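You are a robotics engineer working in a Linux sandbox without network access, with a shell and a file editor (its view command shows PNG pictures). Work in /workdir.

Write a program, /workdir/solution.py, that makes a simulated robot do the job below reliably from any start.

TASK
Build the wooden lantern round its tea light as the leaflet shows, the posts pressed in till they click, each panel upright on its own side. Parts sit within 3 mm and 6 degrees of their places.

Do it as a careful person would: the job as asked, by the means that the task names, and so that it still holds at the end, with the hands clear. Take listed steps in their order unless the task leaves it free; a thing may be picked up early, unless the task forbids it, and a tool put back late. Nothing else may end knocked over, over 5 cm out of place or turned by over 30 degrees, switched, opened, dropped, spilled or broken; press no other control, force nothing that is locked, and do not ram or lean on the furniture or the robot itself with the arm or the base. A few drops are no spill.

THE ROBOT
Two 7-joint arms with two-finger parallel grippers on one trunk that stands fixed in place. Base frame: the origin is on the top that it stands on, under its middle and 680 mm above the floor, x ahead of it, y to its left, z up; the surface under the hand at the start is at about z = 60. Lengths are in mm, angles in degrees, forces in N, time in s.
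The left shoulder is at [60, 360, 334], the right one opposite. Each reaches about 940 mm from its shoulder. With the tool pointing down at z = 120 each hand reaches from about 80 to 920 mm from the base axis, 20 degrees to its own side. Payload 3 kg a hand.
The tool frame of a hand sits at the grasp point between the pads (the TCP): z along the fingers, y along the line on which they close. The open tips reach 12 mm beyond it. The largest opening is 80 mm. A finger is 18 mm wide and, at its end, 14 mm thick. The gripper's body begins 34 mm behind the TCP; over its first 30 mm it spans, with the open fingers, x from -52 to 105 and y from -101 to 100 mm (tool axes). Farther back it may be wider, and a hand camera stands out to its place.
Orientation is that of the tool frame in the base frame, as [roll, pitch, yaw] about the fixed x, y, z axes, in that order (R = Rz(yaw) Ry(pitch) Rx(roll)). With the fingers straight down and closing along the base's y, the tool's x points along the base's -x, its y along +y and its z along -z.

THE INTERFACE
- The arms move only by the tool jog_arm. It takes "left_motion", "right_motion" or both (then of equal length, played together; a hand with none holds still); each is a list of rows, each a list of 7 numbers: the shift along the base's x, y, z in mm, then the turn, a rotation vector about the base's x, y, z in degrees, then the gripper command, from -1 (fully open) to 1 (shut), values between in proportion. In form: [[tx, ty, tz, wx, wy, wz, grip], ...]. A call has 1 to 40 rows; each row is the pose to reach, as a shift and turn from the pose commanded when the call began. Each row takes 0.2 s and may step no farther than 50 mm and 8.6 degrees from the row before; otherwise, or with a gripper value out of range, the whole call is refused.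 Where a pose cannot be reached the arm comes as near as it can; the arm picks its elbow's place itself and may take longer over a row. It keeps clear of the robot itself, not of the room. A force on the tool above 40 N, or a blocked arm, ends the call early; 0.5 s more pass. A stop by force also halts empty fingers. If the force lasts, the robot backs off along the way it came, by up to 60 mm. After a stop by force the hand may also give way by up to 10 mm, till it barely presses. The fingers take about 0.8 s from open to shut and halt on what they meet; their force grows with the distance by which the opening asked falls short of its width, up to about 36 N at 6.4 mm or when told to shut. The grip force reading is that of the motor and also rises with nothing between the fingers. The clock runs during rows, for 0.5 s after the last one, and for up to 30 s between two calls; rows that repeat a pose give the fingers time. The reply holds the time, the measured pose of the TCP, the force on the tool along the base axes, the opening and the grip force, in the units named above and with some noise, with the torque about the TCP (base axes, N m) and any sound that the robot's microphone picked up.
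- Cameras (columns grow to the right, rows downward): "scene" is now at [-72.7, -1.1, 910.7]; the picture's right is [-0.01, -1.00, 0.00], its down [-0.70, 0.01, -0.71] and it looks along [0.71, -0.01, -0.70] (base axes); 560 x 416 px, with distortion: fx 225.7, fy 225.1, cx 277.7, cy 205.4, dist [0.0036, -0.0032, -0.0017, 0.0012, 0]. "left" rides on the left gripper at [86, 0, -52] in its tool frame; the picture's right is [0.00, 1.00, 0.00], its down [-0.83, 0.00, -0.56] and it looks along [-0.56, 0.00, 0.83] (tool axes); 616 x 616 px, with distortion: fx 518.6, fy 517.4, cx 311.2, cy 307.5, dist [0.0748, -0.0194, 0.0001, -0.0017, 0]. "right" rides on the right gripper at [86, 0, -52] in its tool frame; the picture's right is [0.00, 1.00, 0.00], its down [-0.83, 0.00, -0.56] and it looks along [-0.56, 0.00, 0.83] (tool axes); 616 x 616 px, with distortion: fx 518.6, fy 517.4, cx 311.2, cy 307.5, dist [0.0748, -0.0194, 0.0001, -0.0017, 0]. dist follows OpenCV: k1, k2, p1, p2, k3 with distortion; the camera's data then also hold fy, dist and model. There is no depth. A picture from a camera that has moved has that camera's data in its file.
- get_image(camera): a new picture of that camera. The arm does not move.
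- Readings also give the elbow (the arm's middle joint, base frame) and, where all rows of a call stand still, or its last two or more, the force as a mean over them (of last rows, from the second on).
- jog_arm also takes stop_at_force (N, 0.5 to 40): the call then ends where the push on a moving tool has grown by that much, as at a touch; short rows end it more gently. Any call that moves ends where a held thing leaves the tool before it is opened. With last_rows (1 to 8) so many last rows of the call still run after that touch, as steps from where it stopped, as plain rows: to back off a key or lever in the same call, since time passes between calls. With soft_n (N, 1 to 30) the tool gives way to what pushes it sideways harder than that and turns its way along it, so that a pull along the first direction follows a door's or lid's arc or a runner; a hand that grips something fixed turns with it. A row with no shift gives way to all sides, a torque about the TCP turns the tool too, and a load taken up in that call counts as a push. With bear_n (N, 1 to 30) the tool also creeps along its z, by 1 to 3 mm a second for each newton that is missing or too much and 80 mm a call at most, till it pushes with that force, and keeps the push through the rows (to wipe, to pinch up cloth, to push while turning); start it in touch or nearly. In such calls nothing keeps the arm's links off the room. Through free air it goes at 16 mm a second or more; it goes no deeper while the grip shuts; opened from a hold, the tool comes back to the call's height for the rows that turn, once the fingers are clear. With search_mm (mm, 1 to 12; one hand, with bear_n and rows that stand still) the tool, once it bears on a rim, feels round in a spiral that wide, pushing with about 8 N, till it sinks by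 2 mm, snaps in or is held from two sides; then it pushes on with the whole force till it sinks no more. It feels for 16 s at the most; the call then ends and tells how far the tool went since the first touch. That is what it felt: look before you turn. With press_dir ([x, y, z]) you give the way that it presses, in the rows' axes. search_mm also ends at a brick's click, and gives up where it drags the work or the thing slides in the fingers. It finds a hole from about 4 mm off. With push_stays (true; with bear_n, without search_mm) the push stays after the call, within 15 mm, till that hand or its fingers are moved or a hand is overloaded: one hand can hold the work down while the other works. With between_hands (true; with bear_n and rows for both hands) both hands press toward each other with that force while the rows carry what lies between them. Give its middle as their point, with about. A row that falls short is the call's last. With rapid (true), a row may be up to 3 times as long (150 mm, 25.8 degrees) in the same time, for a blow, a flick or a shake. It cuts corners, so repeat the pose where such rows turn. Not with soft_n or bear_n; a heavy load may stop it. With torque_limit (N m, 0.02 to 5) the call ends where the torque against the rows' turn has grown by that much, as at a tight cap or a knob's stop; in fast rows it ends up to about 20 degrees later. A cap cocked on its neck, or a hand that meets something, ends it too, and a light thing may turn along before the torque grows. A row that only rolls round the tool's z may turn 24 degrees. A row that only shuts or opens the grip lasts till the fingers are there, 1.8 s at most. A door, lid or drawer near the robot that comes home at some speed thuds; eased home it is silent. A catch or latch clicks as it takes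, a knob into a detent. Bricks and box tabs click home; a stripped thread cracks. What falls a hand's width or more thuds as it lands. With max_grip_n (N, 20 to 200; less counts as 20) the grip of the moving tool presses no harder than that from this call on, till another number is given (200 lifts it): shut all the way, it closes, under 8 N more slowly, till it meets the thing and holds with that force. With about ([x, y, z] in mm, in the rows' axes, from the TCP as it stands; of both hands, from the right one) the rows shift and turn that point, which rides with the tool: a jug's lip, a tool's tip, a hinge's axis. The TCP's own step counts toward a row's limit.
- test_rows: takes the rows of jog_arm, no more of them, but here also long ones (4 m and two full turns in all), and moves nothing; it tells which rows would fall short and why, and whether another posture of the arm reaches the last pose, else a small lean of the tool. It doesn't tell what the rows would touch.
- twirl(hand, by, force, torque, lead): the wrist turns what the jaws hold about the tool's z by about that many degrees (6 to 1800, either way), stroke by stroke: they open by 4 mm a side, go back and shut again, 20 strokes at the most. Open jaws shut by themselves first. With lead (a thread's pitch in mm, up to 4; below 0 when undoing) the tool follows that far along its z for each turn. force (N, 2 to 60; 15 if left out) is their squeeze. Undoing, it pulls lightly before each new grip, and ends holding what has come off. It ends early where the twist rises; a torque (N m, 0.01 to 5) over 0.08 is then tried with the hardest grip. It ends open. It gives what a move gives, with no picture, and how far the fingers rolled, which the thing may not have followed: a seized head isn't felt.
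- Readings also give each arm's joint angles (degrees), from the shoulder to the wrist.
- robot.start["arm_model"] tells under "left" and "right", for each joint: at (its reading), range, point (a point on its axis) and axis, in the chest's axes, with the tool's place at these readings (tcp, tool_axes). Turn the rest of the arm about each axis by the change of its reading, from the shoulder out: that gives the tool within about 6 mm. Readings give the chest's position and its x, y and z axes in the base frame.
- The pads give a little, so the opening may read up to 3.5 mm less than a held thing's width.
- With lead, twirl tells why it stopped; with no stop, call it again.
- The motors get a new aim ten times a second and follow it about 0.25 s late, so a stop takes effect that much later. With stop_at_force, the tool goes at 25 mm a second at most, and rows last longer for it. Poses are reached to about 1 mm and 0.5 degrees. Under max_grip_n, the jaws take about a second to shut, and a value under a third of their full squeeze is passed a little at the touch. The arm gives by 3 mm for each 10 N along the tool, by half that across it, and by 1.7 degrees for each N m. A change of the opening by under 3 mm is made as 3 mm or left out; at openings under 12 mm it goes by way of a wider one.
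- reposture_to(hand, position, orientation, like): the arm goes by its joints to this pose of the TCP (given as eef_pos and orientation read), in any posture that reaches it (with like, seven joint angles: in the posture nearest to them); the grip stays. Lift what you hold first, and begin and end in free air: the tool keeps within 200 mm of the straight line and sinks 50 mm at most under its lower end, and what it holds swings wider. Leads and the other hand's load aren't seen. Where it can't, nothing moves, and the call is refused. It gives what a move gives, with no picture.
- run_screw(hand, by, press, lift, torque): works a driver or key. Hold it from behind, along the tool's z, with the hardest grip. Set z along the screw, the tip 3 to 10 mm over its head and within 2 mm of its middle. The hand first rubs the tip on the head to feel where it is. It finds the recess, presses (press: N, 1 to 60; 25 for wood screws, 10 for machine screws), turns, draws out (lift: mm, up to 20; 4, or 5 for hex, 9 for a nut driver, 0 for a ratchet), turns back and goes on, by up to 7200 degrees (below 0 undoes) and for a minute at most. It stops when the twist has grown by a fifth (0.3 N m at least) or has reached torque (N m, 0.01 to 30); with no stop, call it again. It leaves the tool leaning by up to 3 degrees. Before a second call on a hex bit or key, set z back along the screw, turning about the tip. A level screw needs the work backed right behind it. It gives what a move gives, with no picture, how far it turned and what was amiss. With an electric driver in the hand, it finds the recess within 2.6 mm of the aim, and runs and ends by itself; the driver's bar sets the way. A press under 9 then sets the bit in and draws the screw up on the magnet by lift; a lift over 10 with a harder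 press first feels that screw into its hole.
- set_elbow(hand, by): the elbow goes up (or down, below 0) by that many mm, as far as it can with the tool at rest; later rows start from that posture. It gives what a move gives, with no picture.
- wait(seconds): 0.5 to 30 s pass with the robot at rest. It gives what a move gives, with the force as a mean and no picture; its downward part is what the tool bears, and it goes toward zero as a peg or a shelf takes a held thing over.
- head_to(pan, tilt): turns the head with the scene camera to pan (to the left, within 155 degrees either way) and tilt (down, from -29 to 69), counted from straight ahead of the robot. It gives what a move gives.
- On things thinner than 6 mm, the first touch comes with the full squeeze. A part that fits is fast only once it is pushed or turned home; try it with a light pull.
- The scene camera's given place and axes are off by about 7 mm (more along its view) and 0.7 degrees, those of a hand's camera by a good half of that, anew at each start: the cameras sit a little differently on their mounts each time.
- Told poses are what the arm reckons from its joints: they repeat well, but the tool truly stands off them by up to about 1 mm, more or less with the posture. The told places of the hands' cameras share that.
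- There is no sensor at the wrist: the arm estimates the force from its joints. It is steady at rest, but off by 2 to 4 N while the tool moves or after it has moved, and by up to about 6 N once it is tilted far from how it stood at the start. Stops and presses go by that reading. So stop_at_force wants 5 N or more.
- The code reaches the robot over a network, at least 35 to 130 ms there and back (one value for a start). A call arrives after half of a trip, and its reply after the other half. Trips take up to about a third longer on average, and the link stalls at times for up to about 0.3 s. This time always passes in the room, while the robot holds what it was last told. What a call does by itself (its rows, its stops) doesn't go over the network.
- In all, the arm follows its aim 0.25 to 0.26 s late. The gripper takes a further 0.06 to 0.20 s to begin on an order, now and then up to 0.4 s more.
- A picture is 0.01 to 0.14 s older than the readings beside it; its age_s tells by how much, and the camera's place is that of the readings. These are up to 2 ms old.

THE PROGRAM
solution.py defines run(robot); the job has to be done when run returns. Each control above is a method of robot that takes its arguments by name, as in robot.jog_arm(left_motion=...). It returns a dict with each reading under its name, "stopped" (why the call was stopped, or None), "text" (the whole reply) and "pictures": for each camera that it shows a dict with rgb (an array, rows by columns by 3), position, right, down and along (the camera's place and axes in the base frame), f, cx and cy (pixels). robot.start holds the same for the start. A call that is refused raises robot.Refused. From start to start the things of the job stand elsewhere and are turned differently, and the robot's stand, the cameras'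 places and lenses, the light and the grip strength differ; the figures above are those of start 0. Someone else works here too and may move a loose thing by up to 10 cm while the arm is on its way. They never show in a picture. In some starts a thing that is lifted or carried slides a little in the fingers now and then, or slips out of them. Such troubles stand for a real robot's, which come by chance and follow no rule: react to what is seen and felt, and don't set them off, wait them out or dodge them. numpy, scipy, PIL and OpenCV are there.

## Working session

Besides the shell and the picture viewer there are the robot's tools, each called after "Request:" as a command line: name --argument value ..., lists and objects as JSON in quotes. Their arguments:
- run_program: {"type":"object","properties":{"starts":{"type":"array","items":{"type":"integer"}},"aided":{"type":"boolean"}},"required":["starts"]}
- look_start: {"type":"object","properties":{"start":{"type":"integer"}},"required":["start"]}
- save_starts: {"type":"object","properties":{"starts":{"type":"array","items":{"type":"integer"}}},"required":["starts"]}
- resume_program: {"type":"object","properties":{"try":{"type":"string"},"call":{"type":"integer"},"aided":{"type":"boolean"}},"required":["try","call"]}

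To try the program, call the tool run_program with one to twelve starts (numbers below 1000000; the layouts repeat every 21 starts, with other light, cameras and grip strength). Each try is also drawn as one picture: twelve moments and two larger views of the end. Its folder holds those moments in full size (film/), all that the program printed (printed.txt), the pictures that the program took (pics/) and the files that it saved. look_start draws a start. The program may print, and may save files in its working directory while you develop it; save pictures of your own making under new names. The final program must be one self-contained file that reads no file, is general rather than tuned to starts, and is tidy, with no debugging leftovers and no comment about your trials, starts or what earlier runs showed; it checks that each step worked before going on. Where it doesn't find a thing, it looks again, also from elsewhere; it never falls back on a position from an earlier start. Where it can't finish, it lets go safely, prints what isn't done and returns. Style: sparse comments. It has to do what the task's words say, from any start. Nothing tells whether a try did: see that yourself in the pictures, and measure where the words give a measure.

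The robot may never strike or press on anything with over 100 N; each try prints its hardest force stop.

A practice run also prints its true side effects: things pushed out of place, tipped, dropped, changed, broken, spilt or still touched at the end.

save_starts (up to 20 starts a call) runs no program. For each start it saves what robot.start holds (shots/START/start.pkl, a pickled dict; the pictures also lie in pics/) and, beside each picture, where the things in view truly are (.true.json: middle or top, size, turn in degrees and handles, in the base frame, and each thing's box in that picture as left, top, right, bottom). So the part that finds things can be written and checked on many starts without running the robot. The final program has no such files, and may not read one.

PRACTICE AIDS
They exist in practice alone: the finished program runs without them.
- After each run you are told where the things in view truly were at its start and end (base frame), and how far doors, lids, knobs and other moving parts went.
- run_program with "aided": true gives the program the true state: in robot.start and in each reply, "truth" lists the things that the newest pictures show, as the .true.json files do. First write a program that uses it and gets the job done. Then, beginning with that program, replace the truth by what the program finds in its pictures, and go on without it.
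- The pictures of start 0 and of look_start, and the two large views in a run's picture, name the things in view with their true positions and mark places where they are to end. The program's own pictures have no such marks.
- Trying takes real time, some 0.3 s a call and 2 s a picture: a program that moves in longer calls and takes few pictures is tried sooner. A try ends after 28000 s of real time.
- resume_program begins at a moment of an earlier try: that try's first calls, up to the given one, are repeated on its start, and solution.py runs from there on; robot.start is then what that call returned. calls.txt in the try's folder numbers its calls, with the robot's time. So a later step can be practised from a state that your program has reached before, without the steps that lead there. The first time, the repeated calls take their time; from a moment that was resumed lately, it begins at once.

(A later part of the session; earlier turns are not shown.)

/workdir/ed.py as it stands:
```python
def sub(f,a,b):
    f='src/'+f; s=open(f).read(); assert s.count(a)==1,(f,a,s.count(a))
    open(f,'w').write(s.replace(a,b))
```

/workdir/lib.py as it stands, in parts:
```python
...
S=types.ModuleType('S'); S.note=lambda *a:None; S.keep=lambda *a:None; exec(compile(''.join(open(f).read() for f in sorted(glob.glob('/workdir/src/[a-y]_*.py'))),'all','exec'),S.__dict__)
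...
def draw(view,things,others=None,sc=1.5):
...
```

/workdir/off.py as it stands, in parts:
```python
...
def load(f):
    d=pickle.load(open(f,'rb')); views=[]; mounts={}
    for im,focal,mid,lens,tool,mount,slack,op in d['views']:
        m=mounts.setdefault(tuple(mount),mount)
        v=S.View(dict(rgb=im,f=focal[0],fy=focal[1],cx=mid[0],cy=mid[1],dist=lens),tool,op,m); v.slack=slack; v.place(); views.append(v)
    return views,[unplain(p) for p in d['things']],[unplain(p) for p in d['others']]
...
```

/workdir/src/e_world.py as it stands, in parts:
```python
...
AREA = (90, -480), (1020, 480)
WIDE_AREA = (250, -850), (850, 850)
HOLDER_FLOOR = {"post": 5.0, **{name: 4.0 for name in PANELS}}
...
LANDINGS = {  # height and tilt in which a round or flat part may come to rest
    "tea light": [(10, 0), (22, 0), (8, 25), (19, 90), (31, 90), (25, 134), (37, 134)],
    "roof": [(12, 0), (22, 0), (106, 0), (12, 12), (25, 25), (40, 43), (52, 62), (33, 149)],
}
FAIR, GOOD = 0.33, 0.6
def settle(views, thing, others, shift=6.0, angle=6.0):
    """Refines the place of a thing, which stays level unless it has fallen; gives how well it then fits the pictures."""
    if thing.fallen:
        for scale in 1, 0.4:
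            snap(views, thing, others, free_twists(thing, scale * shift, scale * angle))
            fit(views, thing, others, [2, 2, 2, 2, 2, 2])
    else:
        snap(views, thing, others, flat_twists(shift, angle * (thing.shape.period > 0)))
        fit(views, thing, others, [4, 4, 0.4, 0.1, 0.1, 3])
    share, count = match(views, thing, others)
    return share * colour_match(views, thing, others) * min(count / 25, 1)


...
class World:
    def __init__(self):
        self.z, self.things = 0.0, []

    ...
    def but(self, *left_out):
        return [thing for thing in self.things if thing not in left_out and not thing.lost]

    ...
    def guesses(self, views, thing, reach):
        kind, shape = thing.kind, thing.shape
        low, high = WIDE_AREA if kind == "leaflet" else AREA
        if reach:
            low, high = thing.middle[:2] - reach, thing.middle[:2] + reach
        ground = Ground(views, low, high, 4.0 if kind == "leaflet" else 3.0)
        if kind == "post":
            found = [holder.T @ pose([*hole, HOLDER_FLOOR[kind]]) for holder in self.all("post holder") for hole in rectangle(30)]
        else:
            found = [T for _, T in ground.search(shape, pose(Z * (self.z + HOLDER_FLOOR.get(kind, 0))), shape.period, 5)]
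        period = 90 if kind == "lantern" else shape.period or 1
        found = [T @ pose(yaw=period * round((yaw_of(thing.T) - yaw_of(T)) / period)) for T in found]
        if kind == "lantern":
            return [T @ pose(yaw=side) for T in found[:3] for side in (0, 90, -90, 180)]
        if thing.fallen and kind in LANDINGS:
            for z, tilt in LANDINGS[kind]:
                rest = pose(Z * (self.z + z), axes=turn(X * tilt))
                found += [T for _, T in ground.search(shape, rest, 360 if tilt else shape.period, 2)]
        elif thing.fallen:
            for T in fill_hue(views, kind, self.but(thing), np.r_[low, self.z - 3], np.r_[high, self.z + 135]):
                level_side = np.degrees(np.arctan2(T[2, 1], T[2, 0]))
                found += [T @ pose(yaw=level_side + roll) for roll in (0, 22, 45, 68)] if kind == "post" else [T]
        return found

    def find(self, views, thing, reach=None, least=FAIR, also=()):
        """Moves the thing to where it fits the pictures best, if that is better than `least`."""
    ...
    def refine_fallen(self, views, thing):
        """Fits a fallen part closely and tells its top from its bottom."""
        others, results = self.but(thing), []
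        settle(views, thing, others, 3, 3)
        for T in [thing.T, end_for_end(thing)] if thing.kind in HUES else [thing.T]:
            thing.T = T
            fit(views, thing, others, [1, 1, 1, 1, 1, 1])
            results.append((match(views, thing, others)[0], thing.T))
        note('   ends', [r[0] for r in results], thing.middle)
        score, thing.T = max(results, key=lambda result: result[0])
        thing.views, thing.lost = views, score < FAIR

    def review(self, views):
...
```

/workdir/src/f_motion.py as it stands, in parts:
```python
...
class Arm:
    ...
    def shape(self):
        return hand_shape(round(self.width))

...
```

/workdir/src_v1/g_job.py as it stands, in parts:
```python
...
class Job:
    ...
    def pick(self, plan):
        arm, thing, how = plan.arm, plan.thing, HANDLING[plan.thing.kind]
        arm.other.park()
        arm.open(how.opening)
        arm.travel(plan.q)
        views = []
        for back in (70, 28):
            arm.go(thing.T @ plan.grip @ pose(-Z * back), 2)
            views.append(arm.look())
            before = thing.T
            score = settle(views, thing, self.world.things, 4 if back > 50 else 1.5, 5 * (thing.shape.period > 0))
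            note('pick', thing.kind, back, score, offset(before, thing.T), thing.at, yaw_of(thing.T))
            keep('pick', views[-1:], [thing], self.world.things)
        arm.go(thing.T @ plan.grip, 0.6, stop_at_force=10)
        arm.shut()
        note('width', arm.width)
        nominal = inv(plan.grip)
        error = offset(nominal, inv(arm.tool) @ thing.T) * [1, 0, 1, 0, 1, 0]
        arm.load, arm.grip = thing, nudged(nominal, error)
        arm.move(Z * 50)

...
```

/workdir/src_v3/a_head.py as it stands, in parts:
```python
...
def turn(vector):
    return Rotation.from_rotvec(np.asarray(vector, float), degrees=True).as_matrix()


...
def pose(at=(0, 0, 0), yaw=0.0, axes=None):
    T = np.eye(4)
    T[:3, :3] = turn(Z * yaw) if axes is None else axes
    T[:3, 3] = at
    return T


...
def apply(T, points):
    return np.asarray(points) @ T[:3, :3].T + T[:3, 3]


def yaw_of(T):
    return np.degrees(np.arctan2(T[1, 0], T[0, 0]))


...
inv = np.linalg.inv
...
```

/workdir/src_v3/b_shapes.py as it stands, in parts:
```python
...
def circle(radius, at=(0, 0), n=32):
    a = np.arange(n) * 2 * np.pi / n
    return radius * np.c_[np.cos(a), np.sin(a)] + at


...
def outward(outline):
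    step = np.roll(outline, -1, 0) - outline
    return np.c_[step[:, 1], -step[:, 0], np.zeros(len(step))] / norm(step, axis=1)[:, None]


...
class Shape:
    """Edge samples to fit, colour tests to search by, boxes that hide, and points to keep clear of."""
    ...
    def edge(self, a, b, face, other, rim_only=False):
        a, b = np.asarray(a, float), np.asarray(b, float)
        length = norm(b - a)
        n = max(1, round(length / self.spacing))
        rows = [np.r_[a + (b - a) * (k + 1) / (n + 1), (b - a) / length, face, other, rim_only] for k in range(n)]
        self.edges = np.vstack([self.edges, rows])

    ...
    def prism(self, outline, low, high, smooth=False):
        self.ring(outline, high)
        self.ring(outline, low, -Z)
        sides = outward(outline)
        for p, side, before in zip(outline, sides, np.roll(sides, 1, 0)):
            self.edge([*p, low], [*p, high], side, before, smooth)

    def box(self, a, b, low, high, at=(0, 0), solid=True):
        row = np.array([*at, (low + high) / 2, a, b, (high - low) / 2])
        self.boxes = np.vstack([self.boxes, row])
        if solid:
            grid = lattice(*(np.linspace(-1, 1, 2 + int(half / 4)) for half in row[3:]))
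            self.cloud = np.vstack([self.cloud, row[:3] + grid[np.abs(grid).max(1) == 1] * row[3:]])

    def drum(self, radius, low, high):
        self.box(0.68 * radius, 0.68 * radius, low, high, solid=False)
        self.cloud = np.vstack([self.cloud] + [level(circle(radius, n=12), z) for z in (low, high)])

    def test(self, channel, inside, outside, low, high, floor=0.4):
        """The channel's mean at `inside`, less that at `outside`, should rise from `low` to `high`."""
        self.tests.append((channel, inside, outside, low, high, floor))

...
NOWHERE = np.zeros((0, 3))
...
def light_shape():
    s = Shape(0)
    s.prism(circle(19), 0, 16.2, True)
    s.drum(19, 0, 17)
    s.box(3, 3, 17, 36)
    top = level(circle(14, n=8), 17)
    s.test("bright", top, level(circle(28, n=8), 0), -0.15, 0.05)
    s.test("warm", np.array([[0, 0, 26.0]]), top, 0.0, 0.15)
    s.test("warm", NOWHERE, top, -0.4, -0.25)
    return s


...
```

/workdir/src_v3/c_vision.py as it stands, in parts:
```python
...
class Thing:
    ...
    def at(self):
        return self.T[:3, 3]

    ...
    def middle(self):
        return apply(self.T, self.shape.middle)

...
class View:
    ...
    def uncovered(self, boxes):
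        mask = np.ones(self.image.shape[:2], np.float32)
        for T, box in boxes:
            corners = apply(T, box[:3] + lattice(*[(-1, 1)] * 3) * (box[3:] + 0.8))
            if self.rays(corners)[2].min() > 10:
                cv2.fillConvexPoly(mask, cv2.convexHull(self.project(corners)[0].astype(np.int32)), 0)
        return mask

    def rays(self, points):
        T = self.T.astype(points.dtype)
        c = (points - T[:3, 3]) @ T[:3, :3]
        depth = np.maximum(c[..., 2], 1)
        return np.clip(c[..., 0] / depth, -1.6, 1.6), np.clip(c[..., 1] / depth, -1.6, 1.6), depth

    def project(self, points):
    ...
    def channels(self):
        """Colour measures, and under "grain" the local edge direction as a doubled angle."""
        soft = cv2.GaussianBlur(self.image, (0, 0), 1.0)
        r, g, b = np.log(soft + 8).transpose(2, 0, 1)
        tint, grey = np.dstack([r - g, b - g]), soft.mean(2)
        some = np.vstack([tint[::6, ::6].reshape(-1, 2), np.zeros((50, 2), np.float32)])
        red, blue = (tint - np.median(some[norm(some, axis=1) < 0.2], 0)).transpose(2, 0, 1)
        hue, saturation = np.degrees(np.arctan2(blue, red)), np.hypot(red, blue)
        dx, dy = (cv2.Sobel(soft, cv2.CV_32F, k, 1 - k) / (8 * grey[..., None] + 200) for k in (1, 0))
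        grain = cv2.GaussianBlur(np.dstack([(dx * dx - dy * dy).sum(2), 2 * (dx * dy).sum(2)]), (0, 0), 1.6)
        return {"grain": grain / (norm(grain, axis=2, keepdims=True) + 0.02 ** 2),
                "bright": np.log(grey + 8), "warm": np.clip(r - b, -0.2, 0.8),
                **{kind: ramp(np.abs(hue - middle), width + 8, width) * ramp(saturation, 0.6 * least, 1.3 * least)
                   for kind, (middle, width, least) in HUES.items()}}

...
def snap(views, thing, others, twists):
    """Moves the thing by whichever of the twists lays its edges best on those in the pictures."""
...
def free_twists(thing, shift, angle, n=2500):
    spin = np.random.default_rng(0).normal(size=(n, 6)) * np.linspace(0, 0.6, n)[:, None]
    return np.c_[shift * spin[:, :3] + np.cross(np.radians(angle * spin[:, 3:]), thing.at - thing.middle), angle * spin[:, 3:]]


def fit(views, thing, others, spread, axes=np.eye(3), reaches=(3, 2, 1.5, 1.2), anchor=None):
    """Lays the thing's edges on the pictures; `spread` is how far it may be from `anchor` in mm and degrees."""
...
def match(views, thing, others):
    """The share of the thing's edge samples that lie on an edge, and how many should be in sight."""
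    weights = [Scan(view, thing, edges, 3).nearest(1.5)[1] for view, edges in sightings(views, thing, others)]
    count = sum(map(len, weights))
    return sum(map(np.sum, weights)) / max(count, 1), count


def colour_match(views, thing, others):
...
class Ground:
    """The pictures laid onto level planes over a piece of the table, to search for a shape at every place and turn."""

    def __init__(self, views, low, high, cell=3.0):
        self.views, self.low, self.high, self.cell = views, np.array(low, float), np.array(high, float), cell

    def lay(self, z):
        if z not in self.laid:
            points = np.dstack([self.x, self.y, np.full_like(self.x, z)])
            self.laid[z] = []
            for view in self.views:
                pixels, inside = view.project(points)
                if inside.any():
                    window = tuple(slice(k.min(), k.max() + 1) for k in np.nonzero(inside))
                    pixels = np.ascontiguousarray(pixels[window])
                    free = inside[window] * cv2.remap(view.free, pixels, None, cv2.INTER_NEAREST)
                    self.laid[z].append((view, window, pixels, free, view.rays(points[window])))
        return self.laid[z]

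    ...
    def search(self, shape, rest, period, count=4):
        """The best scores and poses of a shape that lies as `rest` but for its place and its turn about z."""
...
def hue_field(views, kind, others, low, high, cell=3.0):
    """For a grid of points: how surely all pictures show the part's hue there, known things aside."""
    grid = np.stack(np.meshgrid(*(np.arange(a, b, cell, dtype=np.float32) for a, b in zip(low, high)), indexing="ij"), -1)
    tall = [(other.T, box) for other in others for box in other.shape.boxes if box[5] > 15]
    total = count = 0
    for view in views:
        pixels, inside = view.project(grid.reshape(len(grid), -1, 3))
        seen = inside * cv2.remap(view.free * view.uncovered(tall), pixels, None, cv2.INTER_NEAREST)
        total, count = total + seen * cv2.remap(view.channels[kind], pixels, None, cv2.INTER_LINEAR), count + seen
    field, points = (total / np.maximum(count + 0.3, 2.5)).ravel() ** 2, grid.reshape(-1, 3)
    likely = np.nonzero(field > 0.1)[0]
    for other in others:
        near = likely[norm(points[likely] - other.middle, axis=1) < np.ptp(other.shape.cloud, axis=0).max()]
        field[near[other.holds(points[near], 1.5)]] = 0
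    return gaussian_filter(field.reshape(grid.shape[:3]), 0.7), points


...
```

Request:
run_program --starts '[4,7,15,23]' --aided true

```text
start 4: the program ran to its end; ended at 1069 s after 697 calls; force stops 0; side effects: none; picture: runs/016_start4/film.png
truly, at the start (base frame, mm): lantern base middle [253.0, -35.0, 6.0], turned 78.0 degrees; battery tea light middle [445.0, -28.0, 18.0], turned -86.0 degrees; fir panel middle [387.0, -196.0, 49.0], turned -106.0 degrees; house panel middle [358.0, -296.0, 49.0], turned -106.0 degrees; star panel middle [367.0, 225.0, 49.0], turned -78.0 degrees; heart panel middle [389.0, 124.0, 49.0], turned -78.0 degrees; lantern roof middle [182.0, -210.0, 17.0], turned 165.0 degrees; corner post middle [211.0, 183.0, 58.0], turned -82.0 degrees; corner post middle [270.0, 191.0, 58.0], turned -82.0 degrees; corner post middle [219.0, 124.0, 58.0], turned -82.0 degrees; corner post middle [278.0, 132.0, 58.0], turned -82.0 degrees; leaflet middle [594.0, -69.0, 133.0], turned -85.0 degrees; panel holder middle [378.0, 174.0, 11.0], turned -78.0 degrees; letter t type middle [355.0, 360.0, 12.0], turned -97.0 degrees; brass heart middle [367.0, 420.0, 12.0], turned -86.0 degrees; panel holder middle [372.0, -246.0, 11.0], turned -106.0 degrees
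truly, at the end (base frame, mm): lantern base middle [252.0, -37.0, 6.0], turned 77.0 degrees; fir panel middle [211.0, -27.0, 57.0], turned -103.0 degrees; heart panel middle [293.0, -47.0, 57.0], turned -103.0 degrees; lantern roof middle [252.0, -37.0, 119.0], turned 167.0 degrees; corner post middle [283.0, -87.0, 57.0], turned -14.0 degrees; corner post middle [201.0, -68.0, 57.0], turned -13.0 degrees; corner post middle [302.0, -5.0, 57.0], turned -103.0 degrees; corner post middle [221.0, 14.0, 57.0], turned -103.0 degrees; leaflet middle [544.0, 600.0, 133.0], turned -90.0 degrees
Trying again: the tea light did not enter.
Trying again: the post slipped out of the fingers.
Trying again: the post slipped out of the fingers.
Trying again: the post slipped out of the fingers.
Trying again: the fir slipped out of the fingers.
Trying again: the house slipped out of the fingers.
Trying again: the heart slipped out of the fingers.
The lantern is built.

start 7: the program ran to its end; ended at 858 s after 510 calls; force stops 1, the hardest at 40 N; side effects: wj post is still touched; picture: runs/016_start7/film.png
truly, at the start (base frame, mm): lantern base middle [242.0, -59.0, 6.0], turned 45.0 degrees; battery tea light middle [461.0, -47.0, 18.0], turned -107.0 degrees; fir panel middle [431.0, -227.0, 49.0], turned -111.0 degrees; house panel middle [394.0, -324.0, 49.0], turned -111.0 degrees; star panel middle [395.0, 168.0, 49.0], turned -67.0 degrees; heart panel middle [436.0, 73.0, 49.0], turned -67.0 degrees; lantern roof middle [250.0, -256.0, 17.0], turned -43.0 degrees; corner post middle [230.0, 202.0, 58.0], turned -91.0 degrees; corner post middle [290.0, 201.0, 58.0], turned -91.0 degrees; corner post middle [229.0, 142.0, 58.0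], turned -91.0 degrees; corner post middle [289.0, 141.0, 58.0], turned -91.0 degrees; panel holder middle [413.0, -276.0, 11.0], turned -111.0 degrees; leaflet middle [614.0, -60.0, 133.0], turned -90.0 degrees; panel holder middle [416.0, 121.0, 11.0], turned -67.0 degrees; letter t type middle [355.0, 360.0, 12.0], turned -97.0 degrees; leaflet middle [544.0, 600.0, 133.0], turned -90.0 degrees
truly, at the end (base frame, mm): lantern base middle [431.0, -563.0, 376.0], turned 91.0 degrees; battery tea light middle [419.0, -564.0, 391.0], turned -78.0 degrees; fir panel middle [431.0, -227.0, 49.0], turned -111.0 degrees; house panel middle [394.0, -324.0, 49.0], turned -111.0 degrees; star panel middle [400.0, 167.0, 49.0], turned -67.0 degrees; heart panel middle [436.0, 73.0, 49.0], turned -67.0 degrees; lantern roof middle [250.0, -256.0, 17.0], turned -43.0 degrees; corner post middle [222.0, 247.0, 24.0], turned 89.0 degrees; corner post middle [286.0, 242.0, 25.0], turned 89.0 degrees; corner post middle [224.0, 173.0, 45.0], turned -84.0 degrees; corner post middle [438.0, -606.0, 441.0], turned -89.0 degrees; leaflet middle [550.0, 627.0, 133.0], turned -87.0 degrees
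Trying again: the post does not show in its seat.
Trying again: the lantern is not where it was.
Trying again: the left hand did not get through: stopped in row 6 (left hand): the force on the tool changed by as much as was asked; the commanded pose now lies on the row's line, as far along as the tool got.
Trying again: the post slipped out of the fingers.
Trying again: the lantern is not where it was.
Trying again: the lantern is not where it was.
Trying again: the lantern is not where it was.
Trying again: the lantern is not where it was.
Trying again: the lantern is not where it was.
Trying again: the lantern is not where it was.
Trying again: the lantern is not where it was.
Trying again: the lantern is not where it was.
While clearing away: the right hand did not get through: stopped in row 16 (right hand): the force on the tool changed by as much as was asked; the commanded pose now lies on the row's line, as far along as the tool got.
Not done: post, post, post, post, fir, house, star, heart, roof.

start 15: the program ran to its end; ended at 976 s after 515 calls; force stops 0; side effects: none; picture: runs/016_start15/film.png
truly, at the start (base frame, mm): lantern base middle [859.0, -31.0, 66.0], turned 79.0 degrees; battery tea light middle [725.0, -9.0, 78.0], turned -178.0 degrees; fir panel middle [638.0, 79.0, 109.0], turned 95.0 degrees; house panel middle [628.0, 182.0, 109.0], turned 95.0 degrees; star panel middle [669.0, -223.0, 109.0], turned 105.0 degrees; heart panel middle [642.0, -122.0, 109.0], turned 105.0 degrees; lantern roof middle [814.0, 223.0, 77.0], turned 179.0 degrees; corner post middle [844.0, -232.0, 118.0], turned 91.0 degrees; corner post middle [784.0, -234.0, 118.0], turned 91.0 degrees; corner post middle [842.0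, -172.0, 118.0], turned 91.0 degrees; corner post middle [782.0, -174.0, 118.0], turned 91.0 degrees; panel holder middle [633.0, 131.0, 71.0], turned 95.0 degrees; panel holder middle [656.0, -172.0, 71.0], turned 105.0 degrees; letter t type middle [695.0, -410.0, 72.0], turned 83.0 degrees; leaflet middle [461.0, 8.0, 193.0], turned 89.0 degrees; brass heart middle [683.0, -470.0, 72.0], turned 94.0 degrees
truly, at the end (base frame, mm): lantern base middle [859.0, -31.0, 66.0], turned 79.0 degrees; battery tea light middle [928.0, 137.0, 79.0], turned -3.0 degrees; fir panel middle [638.0, 79.0, 109.0], turned 95.0 degrees; house panel middle [628.0, 182.0, 109.0], turned 95.0 degrees; star panel middle [669.0, -223.0, 109.0], turned 105.0 degrees; heart panel middle [642.0, -122.0, 109.0], turned 105.0 degrees; lantern roof middle [814.0, 223.0, 77.0], turned 179.0 degrees; corner post middle [844.0, -232.0, 118.0], turned 91.0 degrees; corner post middle [784.0, -234.0, 118.0], turned 91.0 degrees; corner post middle [842.0, -172.0, 118.0], turned 91.0 degrees; corner post middle [782.0, -174.0, 118.0], turned 91.0 degrees; leaflet middle [506.0, -650.0, 193.0], turned 90.0 degrees
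Trying again: the tea light slipped out of the fingers.
Trying again: the tea light slipped out of the fingers.
Trying again: the tea light was not found.
Trying again: the tea light was not found.
Trying again: the tea light was not found.
Trying again: the tea light was not found.
Trying again: the tea light is not where it was.
Trying again: the tea light is not where it was.
Trying again: the tea light is not where it was.
Trying again: neither arm can fit the tea light.
Trying again: neither arm can fit the tea light.
Trying again: the tea light was not found.
Not done: tea light, post, post, post, post, fir, house, star, heart, roof.

start 23: the program ran to its end; ended at 818 s after 554 calls; force stops 0; side effects: none; picture: runs/016_start23/film.png
truly, at the start (base frame, mm): lantern base middle [776.0, 89.0, 66.0], turned -64.0 degrees; battery tea light middle [641.0, 2.0, 78.0], turned -134.0 degrees; fir panel middle [624.0, 174.0, 109.0], turned 98.0 degrees; house panel middle [610.0, 278.0, 109.0], turned 98.0 degrees; star panel middle [601.0, -218.0, 109.0], turned 87.0 degrees; heart panel middle [607.0, -114.0, 109.0], turned 87.0 degrees; lantern roof middle [832.0, 257.0, 77.0], turned -157.0 degrees; corner post middle [802.0, -242.0, 118.0], turned 103.0 degrees; corner post middle [744.0, -255.0, 118.0], turned 103.0 degrees; corner post middle [789.0, -183.0, 118.0], turned 103.0 degrees; corner post middle [730.0, -197.0, 118.0], turned 103.0 degrees; leaflet middle [506.0, -650.0, 193.0], turned 90.0 degrees; leaflet middle [436.0, 10.0, 193.0], turned 90.0 degrees; panel holder middle [617.0, 226.0, 71.0], turned 98.0 degrees; foiled travel journal middle [485.0, -940.0, 67.0], turned 94.0 degrees; letter a type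 middle [683.0, -590.0, 72.0], turned 99.0 degrees
truly, at the end (base frame, mm): lantern base middle [626.0, 28.0, 66.0], turned -61.0 degrees; house panel middle [605.0, 64.0, 117.0], turned 29.0 degrees; heart panel middle [589.0, 7.0, 117.0], turned 119.0 degrees; lantern roof middle [625.0, 28.0, 179.0], turned -151.0 degrees; corner post middle [609.0, -29.0, 117.0], turned 119.0 degrees; corner post middle [642.0, 85.0, 117.0], turned 119.0 degrees; corner post middle [683.0, 12.0, 117.0], turned 119.0 degrees; corner post middle [569.0, 44.0, 117.0], turned 29.0 degrees; leaflet middle [506.0, -650.0, 193.0], turned 90.0 degrees
Trying again: the post slipped out of the fingers.
Trying again: the post did not enter.
The lantern is built.
```

```bash
cd /workdir; python st.py 016; grep -h "INJ\|=== hand" runs/016_start*/log.txt | cut -c1-90; grep -n "TROUBLE" runs/016_start7/log.txt | head -4 | cut -c1-80
```

```text
start4 teL2 INJ s [#77 tea light did not enter] poR3 [#123 SLIP jz120] poL14r HAND INJ [#170 SLIP rz187] poL17r HAND s poR3 poR2 INJ [#319 SLIP jz219] poR4r poR2 s fiL1 INJ [#472 SLIP jz157] hoL0 INJ [#529 SLIP jz181] stR1 heR1 INJ [#628 SLIP jz186] roL2 cpu 138 | The lantern is built.
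start7 teL3 poL3 s INJ TOP [#133 post does not show in its seat] poL0r [#180 lantern is not where it was] [#222 left hand did not get through: stopped in row 6 ] INJ [#225 SLIP jz227] poR7r [#269 lantern is not where it was] REF#489 [#503 lantern is not where it was] cpu 184 | Not done: post, post, post, 
start15 teR7 INJ [#62 SLIP jz167] teR7r REF#103 [#105 SLIP jz173] [#163 tea light was not found] teR38r [#349 tea light is not where it was] teR6r [#376 tea light is not where it was] teR41r [#404 tea light is not where it was] [#439 neither arm can fit tea light] [#512 tea light was not found] cpu 246 | Not done: tea light, post, p
start23 teL1 SLIDE poR0 INJ [#127 SLIP jz256] poL6r INJ s [#187 post did not enter] s poR0 poR1 poR1 fiL0 hoL0 stR0 heR0 roL2 INJ cpu 103 | The lantern is built.
INJECTED tea light [724.55 -10.01 164.08]
INJECTED post [ 730.55 -196.64  219.91]
INJECTED post [572.71  47.72 124.35]
INJECTED roof [626.    28.81 190.93]
INJECTED tea light [252.47 -35.    32.36]
=== hand over 13.86 right [ 0.  0. 89.] [ 0.  0. -1.] [ 19.93 -21.49  -1.84 147.35  40.31 
INJECTED post [319.91 -62.52 199.06]
=== hand over 13.45 right [ 0.  0. 89.] [ 0.17  0.   -0.98] [ 29.5  -26.89  -2.06 155.86  
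INJECTED post [218.3  123.57 182.56]
INJECTED fir [209.89 -28.63 120.74]
INJECTED house [241.68 -78.72 144.89]
INJECTED heart [292.76 -46.92 149.36]
INJECTED post [ 243.08 -119.7    56.18]
INJECTED post [289.26 141.07 191.21]
248:!!! TROUBLE the post does not show in its seat
306:!!! TROUBLE the lantern is not where it was
436:!!! TROUBLE the left hand did not get through: stopped in row 6 (left hand):
444:!!! TROUBLE the post slipped out of the fingers
```

```bash
cd /workdir && sed -n 205,250p runs/016_start7/log.txt | grep -v "TRUE leaf\|kept" | cut -c1-150 | head -40; grep -h -A7 "^entry" runs/015_start11/log.txt runs/015_start0/log.txt | grep "push\|seated" | tr '\n' ';' | cut -c1-1500
```

```text
  #114 t201.8 jog l [-0.   -0.   -2.18  0.    0.    0.    1.  ] -> [ 241.8 -118.4   94.7] F [-2.1  0.5  3.6] w 18.10 28.20  
      TRUE lantern base 242 -59 6 45 0
      TRUE corner post 242 -118 58 -135 1
  #115 t202.8 jog l [-0. -0. -3.  0.  0.  0.  1.] -> [ 242.2 -118.7   94.5] F [-3.   1.7 10.8] w 18.10 28.00  
      TRUE corner post 242 -119 58 -136 1
push 0.38 [-3.   1.7 10.8]
INJECTED post [ 243.08 -119.7    56.18]
  #118 t207.2 jog l [-0. -0. -3.  0.  0.  0.  1.] -> [ 242.5 -119.2   93.5] F [-2.2 -0.6 -2.1] w 18.10 28.00  
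      TRUE corner post 242 -118 57 -136 0
push -0.62 [-2.2 -0.6 -2.1]
  #119 t208.2 jog l [-0. -0. -3.  0.  0.  0.  1.] -> [ 243.  -120.2   93.3] F [-3.7  5.3 23.4] w 18.10 28.20  
      TRUE battery tea light 242 -60 25 -115 0
      TRUE corner post 242 -119 57 -135 0
push -0.81 [-3.7  5.3 23.4]
  #120 t209.2 jog l [-0. -0. -3.  0.  0.  0.  1.] -> [ 243.7 -120.9   90.9] F [-1.   3.5 24.6] w 18.10 27.70  
      TRUE lantern base 243 -60 6 45 0
push -3.21 [-1.   3.5 24.6]
  #121 t210.1 jog l [-0. -0. -3.  0.  0.  0.  1.] -> [ 244.8 -121.3   88.2] F [ 0.6  1.  23.7] w 18.10 28.00  
      TRUE battery tea light 243 -61 25 -114 0
      TRUE corner post 243 -119 57 -135 0
push -5.90 [ 0.6  1.  23.7]
seated -5.90 [ 0.6  1.  23.7] 0
  #122 t210.9 jog l [0.   0.   9.08 0.   0.   0.   1.  ] -> [ 242.1 -119.2   88. ] F [-0.5 -2.3  1.6] w 18.10 28.30  
      TRUE lantern base 241 -58 6 45 0
      TRUE battery tea light 240 -58 25 -115 0
      TRUE corner post 240 -117 57 -136 0
  #123 t212.0 jog l [0.   0.   0.   0.   0.   0.   0.17] -> [ 241.5 -118.5   86.3] F [-1.8 -1.2 -1.2] w 33.00 0.10  
      TRUE lantern base 240 -57 6 45 0
  #124 t213.0 jog l [ 0.    0.   45.    0.    0.    0.    0.17] -> [ 241.2 -118.3  131.4] F [-1.9 -1.4 -2.4] w 33.00 0.20  
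  #125 t214.5 jog l [0. 0. 0. 0. 0. 0. 1.] -> [ 241.2 -118.4  131.4] F [-1.9 -1.4 -2.3] w 0.00 21.70  
  #126 t215.3 jog l [ 2.95 -2.86 -1.82  0.    0.    0.    1.  ] -> [ 244.9 -121.5  130.1] F [-2.4 -0.8 -1.9] w 0.00 21.80  
  #127 t217.4 jog l [ -0.  -0. -16.   0.   0.   0.   1.] -> [ 245.9 -122.9  120.7] F [-2.5  0.2 14.8] w 0.00 22.30  
  #128 t218.4 jog l [-0. -0. -4.  0.  0.  0.  1.] -> [ 246.4 -124.   120.2] F [-2.2  0.3 23.5] w 0.00 22.40  
  #129 t219.3 jog l [-0. -0. -4.  0.  0.  0.  1.] -> [ 247.2 -125.   119.7] F [-1.5  0.3 30.4] w 0.00 21.80  
  #130 t220.4 jog l [-0. -0. -4.  0.  0.  0.  1.] -> [ 247.8 -125.6  120.1] F [-1.4 -1.2  3.5] w 0.00 0.10  stopped in row 2 (left hand): the force on
    KEYS {'stops so far': '1, the hardest at 40 N', 'stopped in row 2 (left hand)': 'the force on the tool passed its limit at 40 N (the readings are 
    TEXT stopped in row 2 (left hand): the force on the tool passed its limit at 40 N (the readings are from after the stop); the commanded pose is no
top press [-1.4 -1.2  3.5] 0
  #131 t221.2 jog l [ 0.  0. 25.  0.  0.  0.  1.] -> [ 247.3 -125.5  143.8] F [-1.8 -0.5 -0.8] w 0.00 0.00  
  #132 t222.1 jog l [0.  0.  0.  0.  0.  0.  0.2] -> [ 247.3 -125.6  143.9] F [-1.6 -0.5 -0.6] w 31.90 0.10  
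seated -0.31 [-1.2  0.   2.7] 0;push 0.56 [-2.  -1.6 14.9];push -0.71 [-2.1 -0.4 11.3];push 0.32 [-2.8 -2.9 11.9];push 0.00 [-1.4 -2.8 10.4];seated -0.60 [-1.8 -1.8  2.6] 0;seated -0.62 [-1.   0.4  0.5] 0;seated 0.59 [-0.8  2.1  4.1] 0;seated -0.96 [-1.3 -1.   4.2] 0;push 0.59 [ 0.  -1.4 11.1];push 0.53 [-0.5 -0.2  9.3];push 0.34 [-0.2 -1.4 12.6];push 0.65 [-0.9 -0.9  9.8];push 0.55 [-0.4 -1.5 12.7];seated 0.40 [-1.5  0.4  4.1] 0;seated 0.56 [ 0.4 -1.3  4.8] 0;
```

```bash
cd /workdir && awk '/INJECTED/{f=1} f' runs/016_start15/log.txt | grep "tea light\|TROUBLE\|ends\|kept k.*\(round\|close\)\|REFUSED\|left the tool" | grep -v review | head -40 | cut -c1-170
```

```text
INJECTED tea light [724.55 -10.01 164.08]
      TRUE battery tea light 725 -10 78 -177 0
!!! TROUBLE the tea light slipped out of the fingers
   find tea light 0.87 [725.16 -10.    78.81] [0.02 0.01 1.  ] -7.10
   kept k005_round
   ends (0.80) [724.82  -9.84  78.29]
   kept k006_close
=== plan tea light 6.56 right None [ 41.36  38.78 -25.79  92.29  54.73  51.35  83.06] [ 0.    0.   21.91] [ 0.    0.47 -0.88] 37 RESCUE
track tea light 0.90 32 [-0.07  0.06  0.08 -0.19 -0.02  0.17] [724.79  -9.91  60.37] -6.06
track tea light 0.92 45 [-0.07  0.04  0.08 -0.27  0.07  0.46] [724.72  -9.87  60.45] -5.60
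track tea light 0.85 50 [-0.06  0.03  0.13  0.23  0.07  1.83] [724.66  -9.84  60.59] -3.78
      TRUE battery tea light 724 -10 128 -177 0
      TRUE battery tea light 724 -10 233 -177 0
      TRUE battery tea light 771 -3 170 -29 40
  #103 reposture_to REFUSED it found no way there; nothing moved
      TRUE battery tea light 782 -3 169 -9 39
  #105 t211.2 jog r [16.34 -1.29  1.67 -6.94 -8.26 30.    1.  ] -> [787.6  -7.3 173.3] F [-1.1  2.1  1.2] w 0.00 23.20  stopped in row 4 (right hand): the held thing left
    KEYS {'stopped in row 4 (right hand)': 'the held thing left the tool; the commanded pose is now the measured one'}
    TEXT stopped in row 4 (right hand): the held thing left the tool; the commanded pose is now the measured one
      TRUE battery tea light 680 116 85 80 58
!!! TROUBLE the tea light slipped out of the fingers
      TRUE battery tea light 867 140 79 177 90
      TRUE battery tea light 926 137 79 -3 90
      TRUE battery tea light 928 137 79 -3 90
   find tea light 0.33 None None None
   kept k010_round
   find tea light 0.36 [ 854.66 -115.16   73.56] [-0.15 -0.78 -0.61] -11.58
   kept k011_round
   ends (0.15) [ 854.85 -115.26   73.35]
   kept k012_close
   find tea light 0.54 [589.1   64.76  87.41] [-0.98 -0.21 -0.04] -77.65
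   kept k013_round
   ends (0.31) [589.37  67.67  87.19]
   kept k014_close
!!! TROUBLE the tea light was not found
   find tea light 0.33 None None None
   kept k015_round
   find tea light 0.42 [582.97  76.74  77.66] [-0.98 -0.22  0.03] -77.53
   kept k016_round
   ends (0.27) [583.03  76.96  78.28]
```

```bash
cd /workdir && awk '/INJECTED/{f=1} f' runs/016_start15/log.txt | grep "find tea\|TROUBLE\|ends\|kept k.*\(round\|close\)\|=== \|track\|TRUE batt" | tail -n +46 | cut -c1-140 | grep -v "None None\|round" | tail -32; cat > kv.py <<'EOF'
from off import *
# kv.py out scale run:k[:i,j] ...
ims=[]
for a in sys.argv[3:]:
    r,k,*idx=a.split(':'); f=glob.glob(f'runs/{r}/k{int(k):03d}_*.pkl')[0]
    views,things,others=load(f)
    for i in (eval(idx[0]+',') if idx else range(min(3,len(views)))): ims.append(draw(views[i],things if not os.environ.get('RAW') else [],things+others,float(sys.argv[2])))
n=3 if len(ims)>4 or len(ims)==3 else 2
while len(ims)%n: ims.append(ims[0]*0)
cv2.imwrite(f'v/{sys.argv[1]}.png',np.vstack([np.hstack(ims[k:k+n]) for k in range(0,len(ims),n)])[...,::-1])
EOF
RAW=1 python kv.py a 0.7 016_start15:11:0,1,2 016_start15:13:0,1,3
```

```text
!!! TROUBLE the tea light was not found
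!!! TROUBLE the tea light was not found
   find tea light 0.36 [ 681.99 -773.31   82.16] [ 0.78 -0.19 -0.59] 75.23
   ends (0.51) [ 681.91 -773.     82.41]
   kept k029_close
=== plan tea light 38.28 right None [ -33.68   51.15   -0.05   59.02   -0.18   76.17 -198.44] [0.  0.  8.5] [-0.   -0.87  0.5 ] 37 RESCUE
track tea light 0.09 55 [ 0.54 -2.61 -1.2   1.72  0.77  0.32] [ 668.34 -772.08   91.8 ] 74.89
!!! TROUBLE the tea light is not where it was
   find tea light 0.41 [ 688.66 -776.52   80.61] [ 0.06 -0.41  0.91] 9.85
   ends (0.44) [ 688.99 -776.51   80.71]
   kept k032_close
=== plan tea light 6.09 right None [  -8.97   49.07  -35.03   74.04   26.74   62.72 -145.5 ] [ 0.    0.   21.91] [-0.   -0.47 -0.88] 37 RESC
track tea light 0.11 32 [-0.04  0.01 -0.06 -0.02 -0.44  0.14] [ 687.73 -769.05   64.32] 10.05
!!! TROUBLE the tea light is not where it was
   find tea light 0.42 [ 686.98 -788.39   67.18] [ 0.02  0.72 -0.7 ] -179.74
   ends (0.42) [ 687.19 -788.51   67.19]
   kept k035_close
=== plan tea light 40.60 right None [-14.55  53.57 -33.49  66.04  29.97  68.    41.56] [0.  0.  8.5] [-0.   -0.71  0.71] 37 RESCUE
track tea light 0.13 55 [-0.23 -0.45 -0.37 -0.95 -0.36 -0.81] [ 686.81 -801.85   79.39] 179.61
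!!! TROUBLE the tea light is not where it was
   find tea light 0.54 [  815.51 -1006.66    84.3 ] [-0.02 -0.4   0.92] -17.06
   ends (0.67) [  822.86 -1006.55    84.63]
   kept k039_close
!!! TROUBLE neither arm can fit the tea light
   find tea light 0.59 [ 946.67 -978.88   95.22] [-0.   -0.4   0.92] -4.90
   ends (0.71) [ 948.03 -977.33   95.86]
   kept k041_close
!!! TROUBLE neither arm can fit the tea light
   find tea light 0.49 [ 817.88 -162.61   97.28] [-0.11  0.1   0.99] 4.38
   ends (0.23) [ 817.46 -165.29   99.03]
   kept k045_close
!!! TROUBLE the tea light was not found
```

View /workdir/v/a.png

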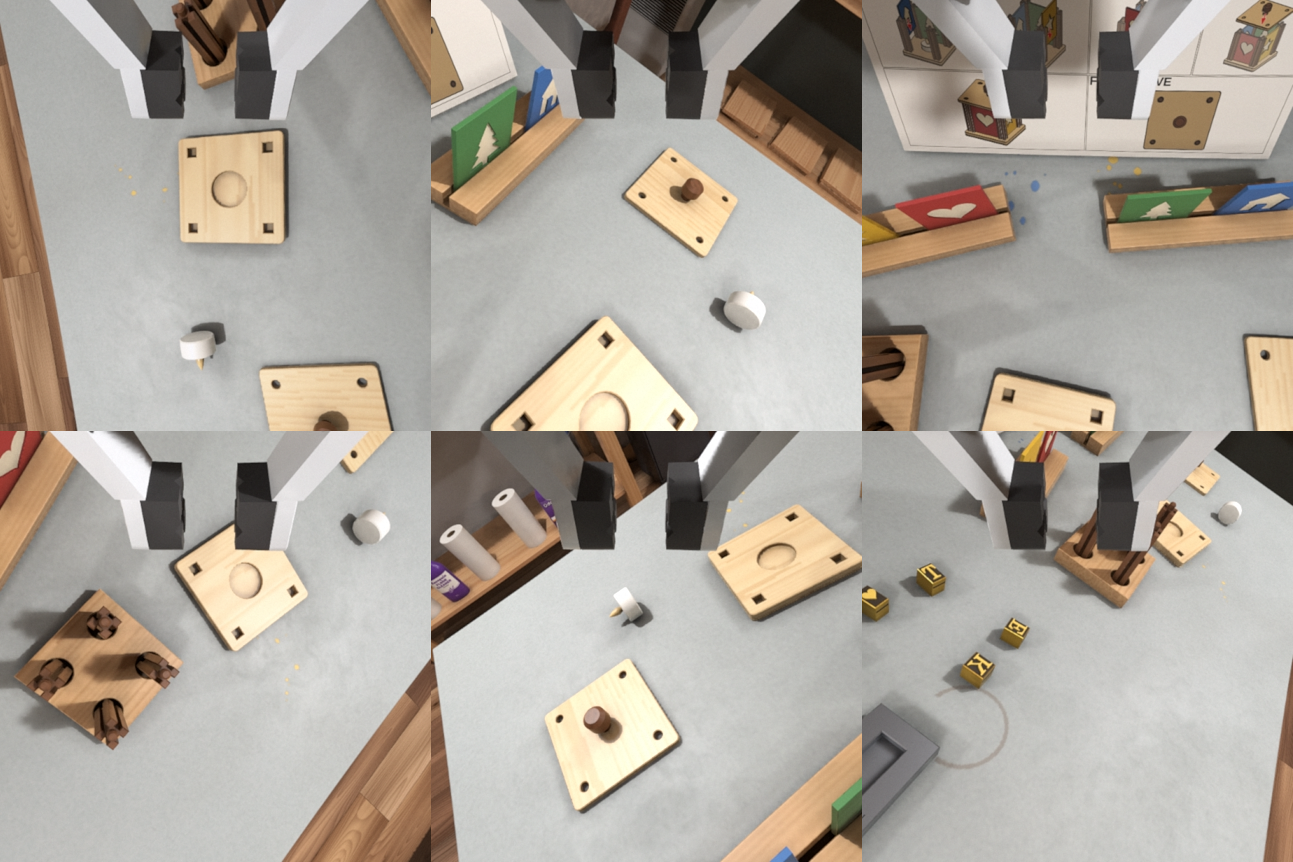

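```bash
cd /workdir && cat > t13.py <<'EOF'
from off import *
for k in (11,13):
    views,things,_=load(glob.glob(f'runs/016_start15/k{k:03d}_*.pkl')[0]); w=S.World(); w.z=things[5].at[2] if 0 else [t for t in things if t.kind=='base'][0].at[2]
    w.things=[S.Thing(t.kind,t.T) for t in things if t.kind!='tea light']
    t=S.Thing('tea light',S.pose([787,-7,60])); t.fallen=t.lost=True; w.things.append(t)
    g=S.Ground(views,t.at[:2]-260,t.at[:2]+260,3.0)
    for z,tilt in S.LANDINGS['tea light'][3:]:
        print(z,tilt,[(round(float(s),2),S.apply(T,t.shape.middle).round().tolist()) for s,T in g.search(t.shape,S.pose(S.Z*(w.z+z),axes=S.turn(S.X*tilt)),360,3)])
    for yaw in (177,-3,87):
        tr=S.Thing('tea light',S.pose([928,137,79],yaw)@S.pose(axes=S.turn(S.X*90))@S.pose(-t.shape.middle)); tr.fallen=True
        print(yaw,S.settle(views,tr,w.but()),S.match(views,tr,w.but()),S.colour_match(views,tr,w.but()),tr.middle,tr.T[:3,2])
EOF
python t13.py; python - <<'EOF'
from off import *
f=sorted(glob.glob('runs/015_start11/k*_pick.pkl'))[:3]; ims=[]
for x in f+sorted(glob.glob('runs/015_start11/k*_after.pkl'))[:1]:
    views,things,_=load(x); t=things[-1]; v=views[0]
    c=v.project(t.middle[None])[0][0]; im=draw(v,[t],[],4.0)[::-1,::-1]; u,w=(c*4).astype(int); im=cv2.copyMakeBorder(im,300,300,300,300,0)[w:w+600,u:u+600]
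    ims.append(cv2.resize(im[::-1,::-1],(330,330),interpolation=cv2.INTER_AREA))
cv2.imwrite('v/a.png',np.hstack(ims)[...,::-1])
EOF
```

```text
19 90 [(0.58, [622.0, 189.0, 78.0]), (0.48, [551.0, -114.0, 78.0]), (0.41, [926.0, 138.0, 78.0])]
31 90 [(0.59, [627.0, 183.0, 90.0]), (0.55, [604.0, 183.0, 90.0]), (0.48, [557.0, -108.0, 90.0])]
25 134 [(0.35, [617.0, 198.0, 71.0]), (0.34, [848.0, -124.0, 71.0]), (0.33, [721.0, -228.0, 71.0])]
37 134 [(0.35, [624.0, 192.0, 83.0]), (0.34, [712.0, -230.0, 83.0]), (0.33, [839.0, -127.0, 83.0])]
177 0.5774138472918252 (np.float64(0.7574364307546756), 167) 0.7623265 [929.09 137.95  77.39] [0.09 0.99 0.04]
-3 0.15704167035612382 (np.float64(0.3453289171872851), 167) 0.4547597 [929.1  134.44  76.5 ] [-0.09 -0.99  0.06]
87 0.08086567904054354 (np.float64(0.2021641945888776), 166) 0.4 [924.98 133.71  73.36] [ 1.   -0.04  0.  ]
19 90 [(0.55, [587.0, 66.0, 78.0]), (0.52, [644.0, 87.0, 78.0]), (0.52, [608.0, 69.0, 78.0])]
31 90 [(0.54, [608.0, 69.0, 90.0]), (0.54, [587.0, 66.0, 90.0]), (0.5, [641.0, 72.0, 90.0])]
25 134 [(0.35, [935.0, 135.0, 71.0]), (0.31, [607.0, -88.0, 71.0]), (0.31, [844.0, 222.0, 71.0])]
37 134 [(0.34, [832.0, 216.0, 83.0]), (0.3, [607.0, -86.0, 83.0]), (0.26, [829.0, 238.0, 83.0])]
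177 0.551467159878211 (np.float64(0.6878512573158461), 166) 0.80172443 [928.83 137.68  78.1 ] [0.04 1.   0.08]
-3 0.1568728648567829 (np.float64(0.3827586400419737), 150) 0.409848 [929.22 135.01  76.63] [-0.03 -1.   -0.01]
87 0.08854961073094977 (np.float64(0.2213740235286444), 166) 0.4 [929.89 136.19  82.7 ] [ 0.99 -0.14  0.09]
```

View /workdir/v/a.png

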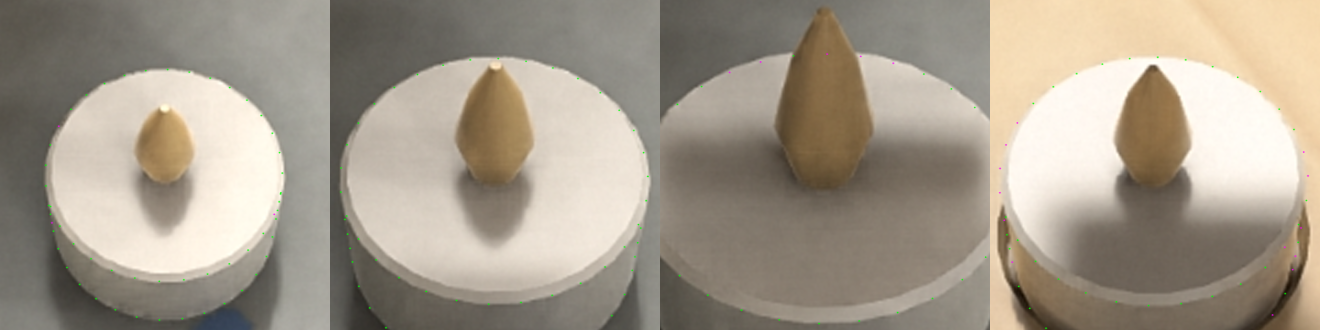

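```bash
cd /workdir && python - <<'EOF'
from ed import sub
sub('b_shapes.py','''    def box(self''','''    def lathe(self, profile):
        ring = circle(1, n=12)
        for (r0, z0), (r1, z1) in zip(profile, profile[1:]):
            sides = outward(ring) * (z1 - z0) + Z * (r0 - r1)
            for p, side, before in zip(ring, sides, np.roll(sides, 1, 0)):
                self.edge([*p * r0, z0], [*p * r1, z1], side, before, True)

    def box(self''')
sub('b_shapes.py','''    s = Shape(0)
    s.prism(circle(19), 0, 16.2, True)
    s.drum(19, 0, 17)
    s.box(3, 3, 17, 36)
''','''    s = Shape(0, hides_itself=True)
    s.prism(circle(19), 0, 16.2, True)
    s.drum(19, 0, 17)
    s.spacing = 2.0
    s.lathe([(3, 18), (4.6, 23), (3.2, 30), (0.8, 36)])
    s.drum(4, 20, 26)
    s.box(0.5, 0.5, 17, 36)
''')
sub('b_shapes.py','''    s.test("warm", NOWHERE, top, -0.4, -0.25)''','''    s.test("vivid", NOWHERE, top, -0.3, -0.15)''')
sub('c_vision.py','''"warm": np.clip(r - b, -0.2, 0.8),''','''"warm": np.clip(r - b, -0.2, 0.8), "vivid": saturation,''')
sub('c_vision.py','''    def rays(self''','''    def clear_of(self, things):
        """Where the picture shows neither the fingers nor the tall parts of these things."""
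        return self.free * self.uncovered([(thing.T, box) for thing in things for box in thing.shape.boxes if box[5] > 15])

    def rays(self''')
sub('c_vision.py','''    def __init__(self, views, low, high, cell=3.0):
        self.views, self.low, self.high, self.cell = views, np.array(low, float), np.array(high, float), cell
''','''    def __init__(self, views, low, high, cell=3.0, known=()):
        self.views, self.low, self.high, self.cell = views, np.array(low, float), np.array(high, float), cell
        self.masks = [view.clear_of(known) for view in views]
''')
sub('c_vision.py','''            for view in self.views:
                pixels, inside = view.project(points)''','''            for view, mask in zip(self.views, self.masks):
                pixels, inside = view.project(points)''')
sub('c_vision.py','cv2.remap(view.free, pixels','cv2.remap(mask, pixels')
sub('c_vision.py','''    tall = [(other.T, box) for other in others for box in other.shape.boxes if box[5] > 15]
''','')
sub('c_vision.py','view.free * view.uncovered(tall)','view.clear_of(others)')
sub('e_world.py','''        low, high = WIDE_AREA if kind == "leaflet" else AREA
        if reach:
            low, high = thing.middle[:2] - reach, thing.middle[:2] + reach
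        ground = Ground(views, low, high, 4.0 if kind == "leaflet" else 3.0)
''','''        low, high = WIDE_AREA if kind == "leaflet" else FALL_AREA if thing.fallen else AREA
        if reach:
            low, high = np.clip(np.clip(thing.middle[:2], low, high) + [[-reach], [reach]], *FALL_AREA)
        ground = Ground(views, low, high, 4.0 if kind == "leaflet" else 3.0, self.but(thing) if thing.fallen else ())
''')
sub('e_world.py','''WIDE_AREA =''','''FALL_AREA = (30, -620), (1050, 620)
WIDE_AREA =''')
sub('e_world.py','''360 if tilt else shape.period, 2)]''','''360 if tilt else shape.period, 3)]''')
sub('e_world.py','''    if thing.fallen:
        for scale in 1, 0.4:
            snap(views, thing, others, free_twists(thing, scale * shift, scale * angle))
            fit(views, thing, others, [2, 2, 2, 2, 2, 2])
''','''    before = thing.T
    if thing.fallen:
        for scale in 1, 0.4:
            snap(views, thing, others, free_twists(thing, scale * shift, scale * angle))
            fit(views, thing, others, [2, 2, 2, 2, 2, 2])
''')
sub('e_world.py','''    share, count = match(views, thing, others)
    return share''','''    if not thing.shape.period:
        thing.T = thing.T @ pose(yaw=yaw_of(inv(thing.T) @ before))
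    share, count = match(views, thing, others)
    return share''')
sub('e_world.py','''        thing.views, thing.lost = views, score < FAIR
''','''        thing.views, thing.lost = views, score * colour_match(views, thing, others) < 0.42
''')
sub('e_world.py',"[r[0] for r in results], thing.middle)","[r[0] for r in results], colour_match(views, thing, others), thing.middle)")
EOF
cat > t13.py <<'EOF'
from off import *
S.note=lambda *a: print(*a)
for k,r in ((11,260),(13,None),(16,260)):
    views,things,_=load(glob.glob(f'runs/016_start15/k{k:03d}_*.pkl')[0]); w=S.World(); w.z=[t for t in things if t.kind=='base'][0].at[2]
    w.things=[S.Thing(t.kind,t.T) for t in things if t.kind!='tea light']
    t=S.Thing('tea light',S.pose([787,-7,60])); t.fallen=t.lost=True; w.things.append(t); t0=time.time()
    w.find(views,t,r); print(time.time()-t0)
f=sorted(glob.glob('runs/015_start11/k*_pick.pkl'))[:3]; ims=[]
for x in f:
    vs,things,_=load(x); t2=S.Thing('tea light',things[-1].T); v=vs[0]
    c=v.project(t2.middle[None])[0][0]; im=draw(v,[t2],[],4.0)[::-1,::-1]; u,w=(c*4).astype(int); im=cv2.copyMakeBorder(im,300,300,300,300,0)[w+100:w+500,u+100:u+500]
    ims.append(im[::-1,::-1]); print(S.match(vs,t2,[]),S.colour_match(vs,t2,[]))
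cv2.imwrite('v/a.png',np.hstack(ims)[...,::-1])
EOF
python t13.py
```

```text
   find tea light 0.5062494398748179 [928.76 137.83  77.3 ] [0.08 1.   0.03] 175.473510049482
6.4076080322265625
   find tea light 0.47106147814540494 [588.65  68.55  83.24] [-0.98 -0.16 -0.08] -80.51397379393484
9.664519548416138
   find tea light 0.389083892385919 [558.82 135.77  74.43] [-0.99  0.02  0.15] -91.37987597820879
6.146792888641357
(np.float64(0.8512525551474537), 74) 1.0
(np.float64(0.8854920142929426), 73) 1.0
(np.float64(0.7682666179765665), 72) 1.0
```

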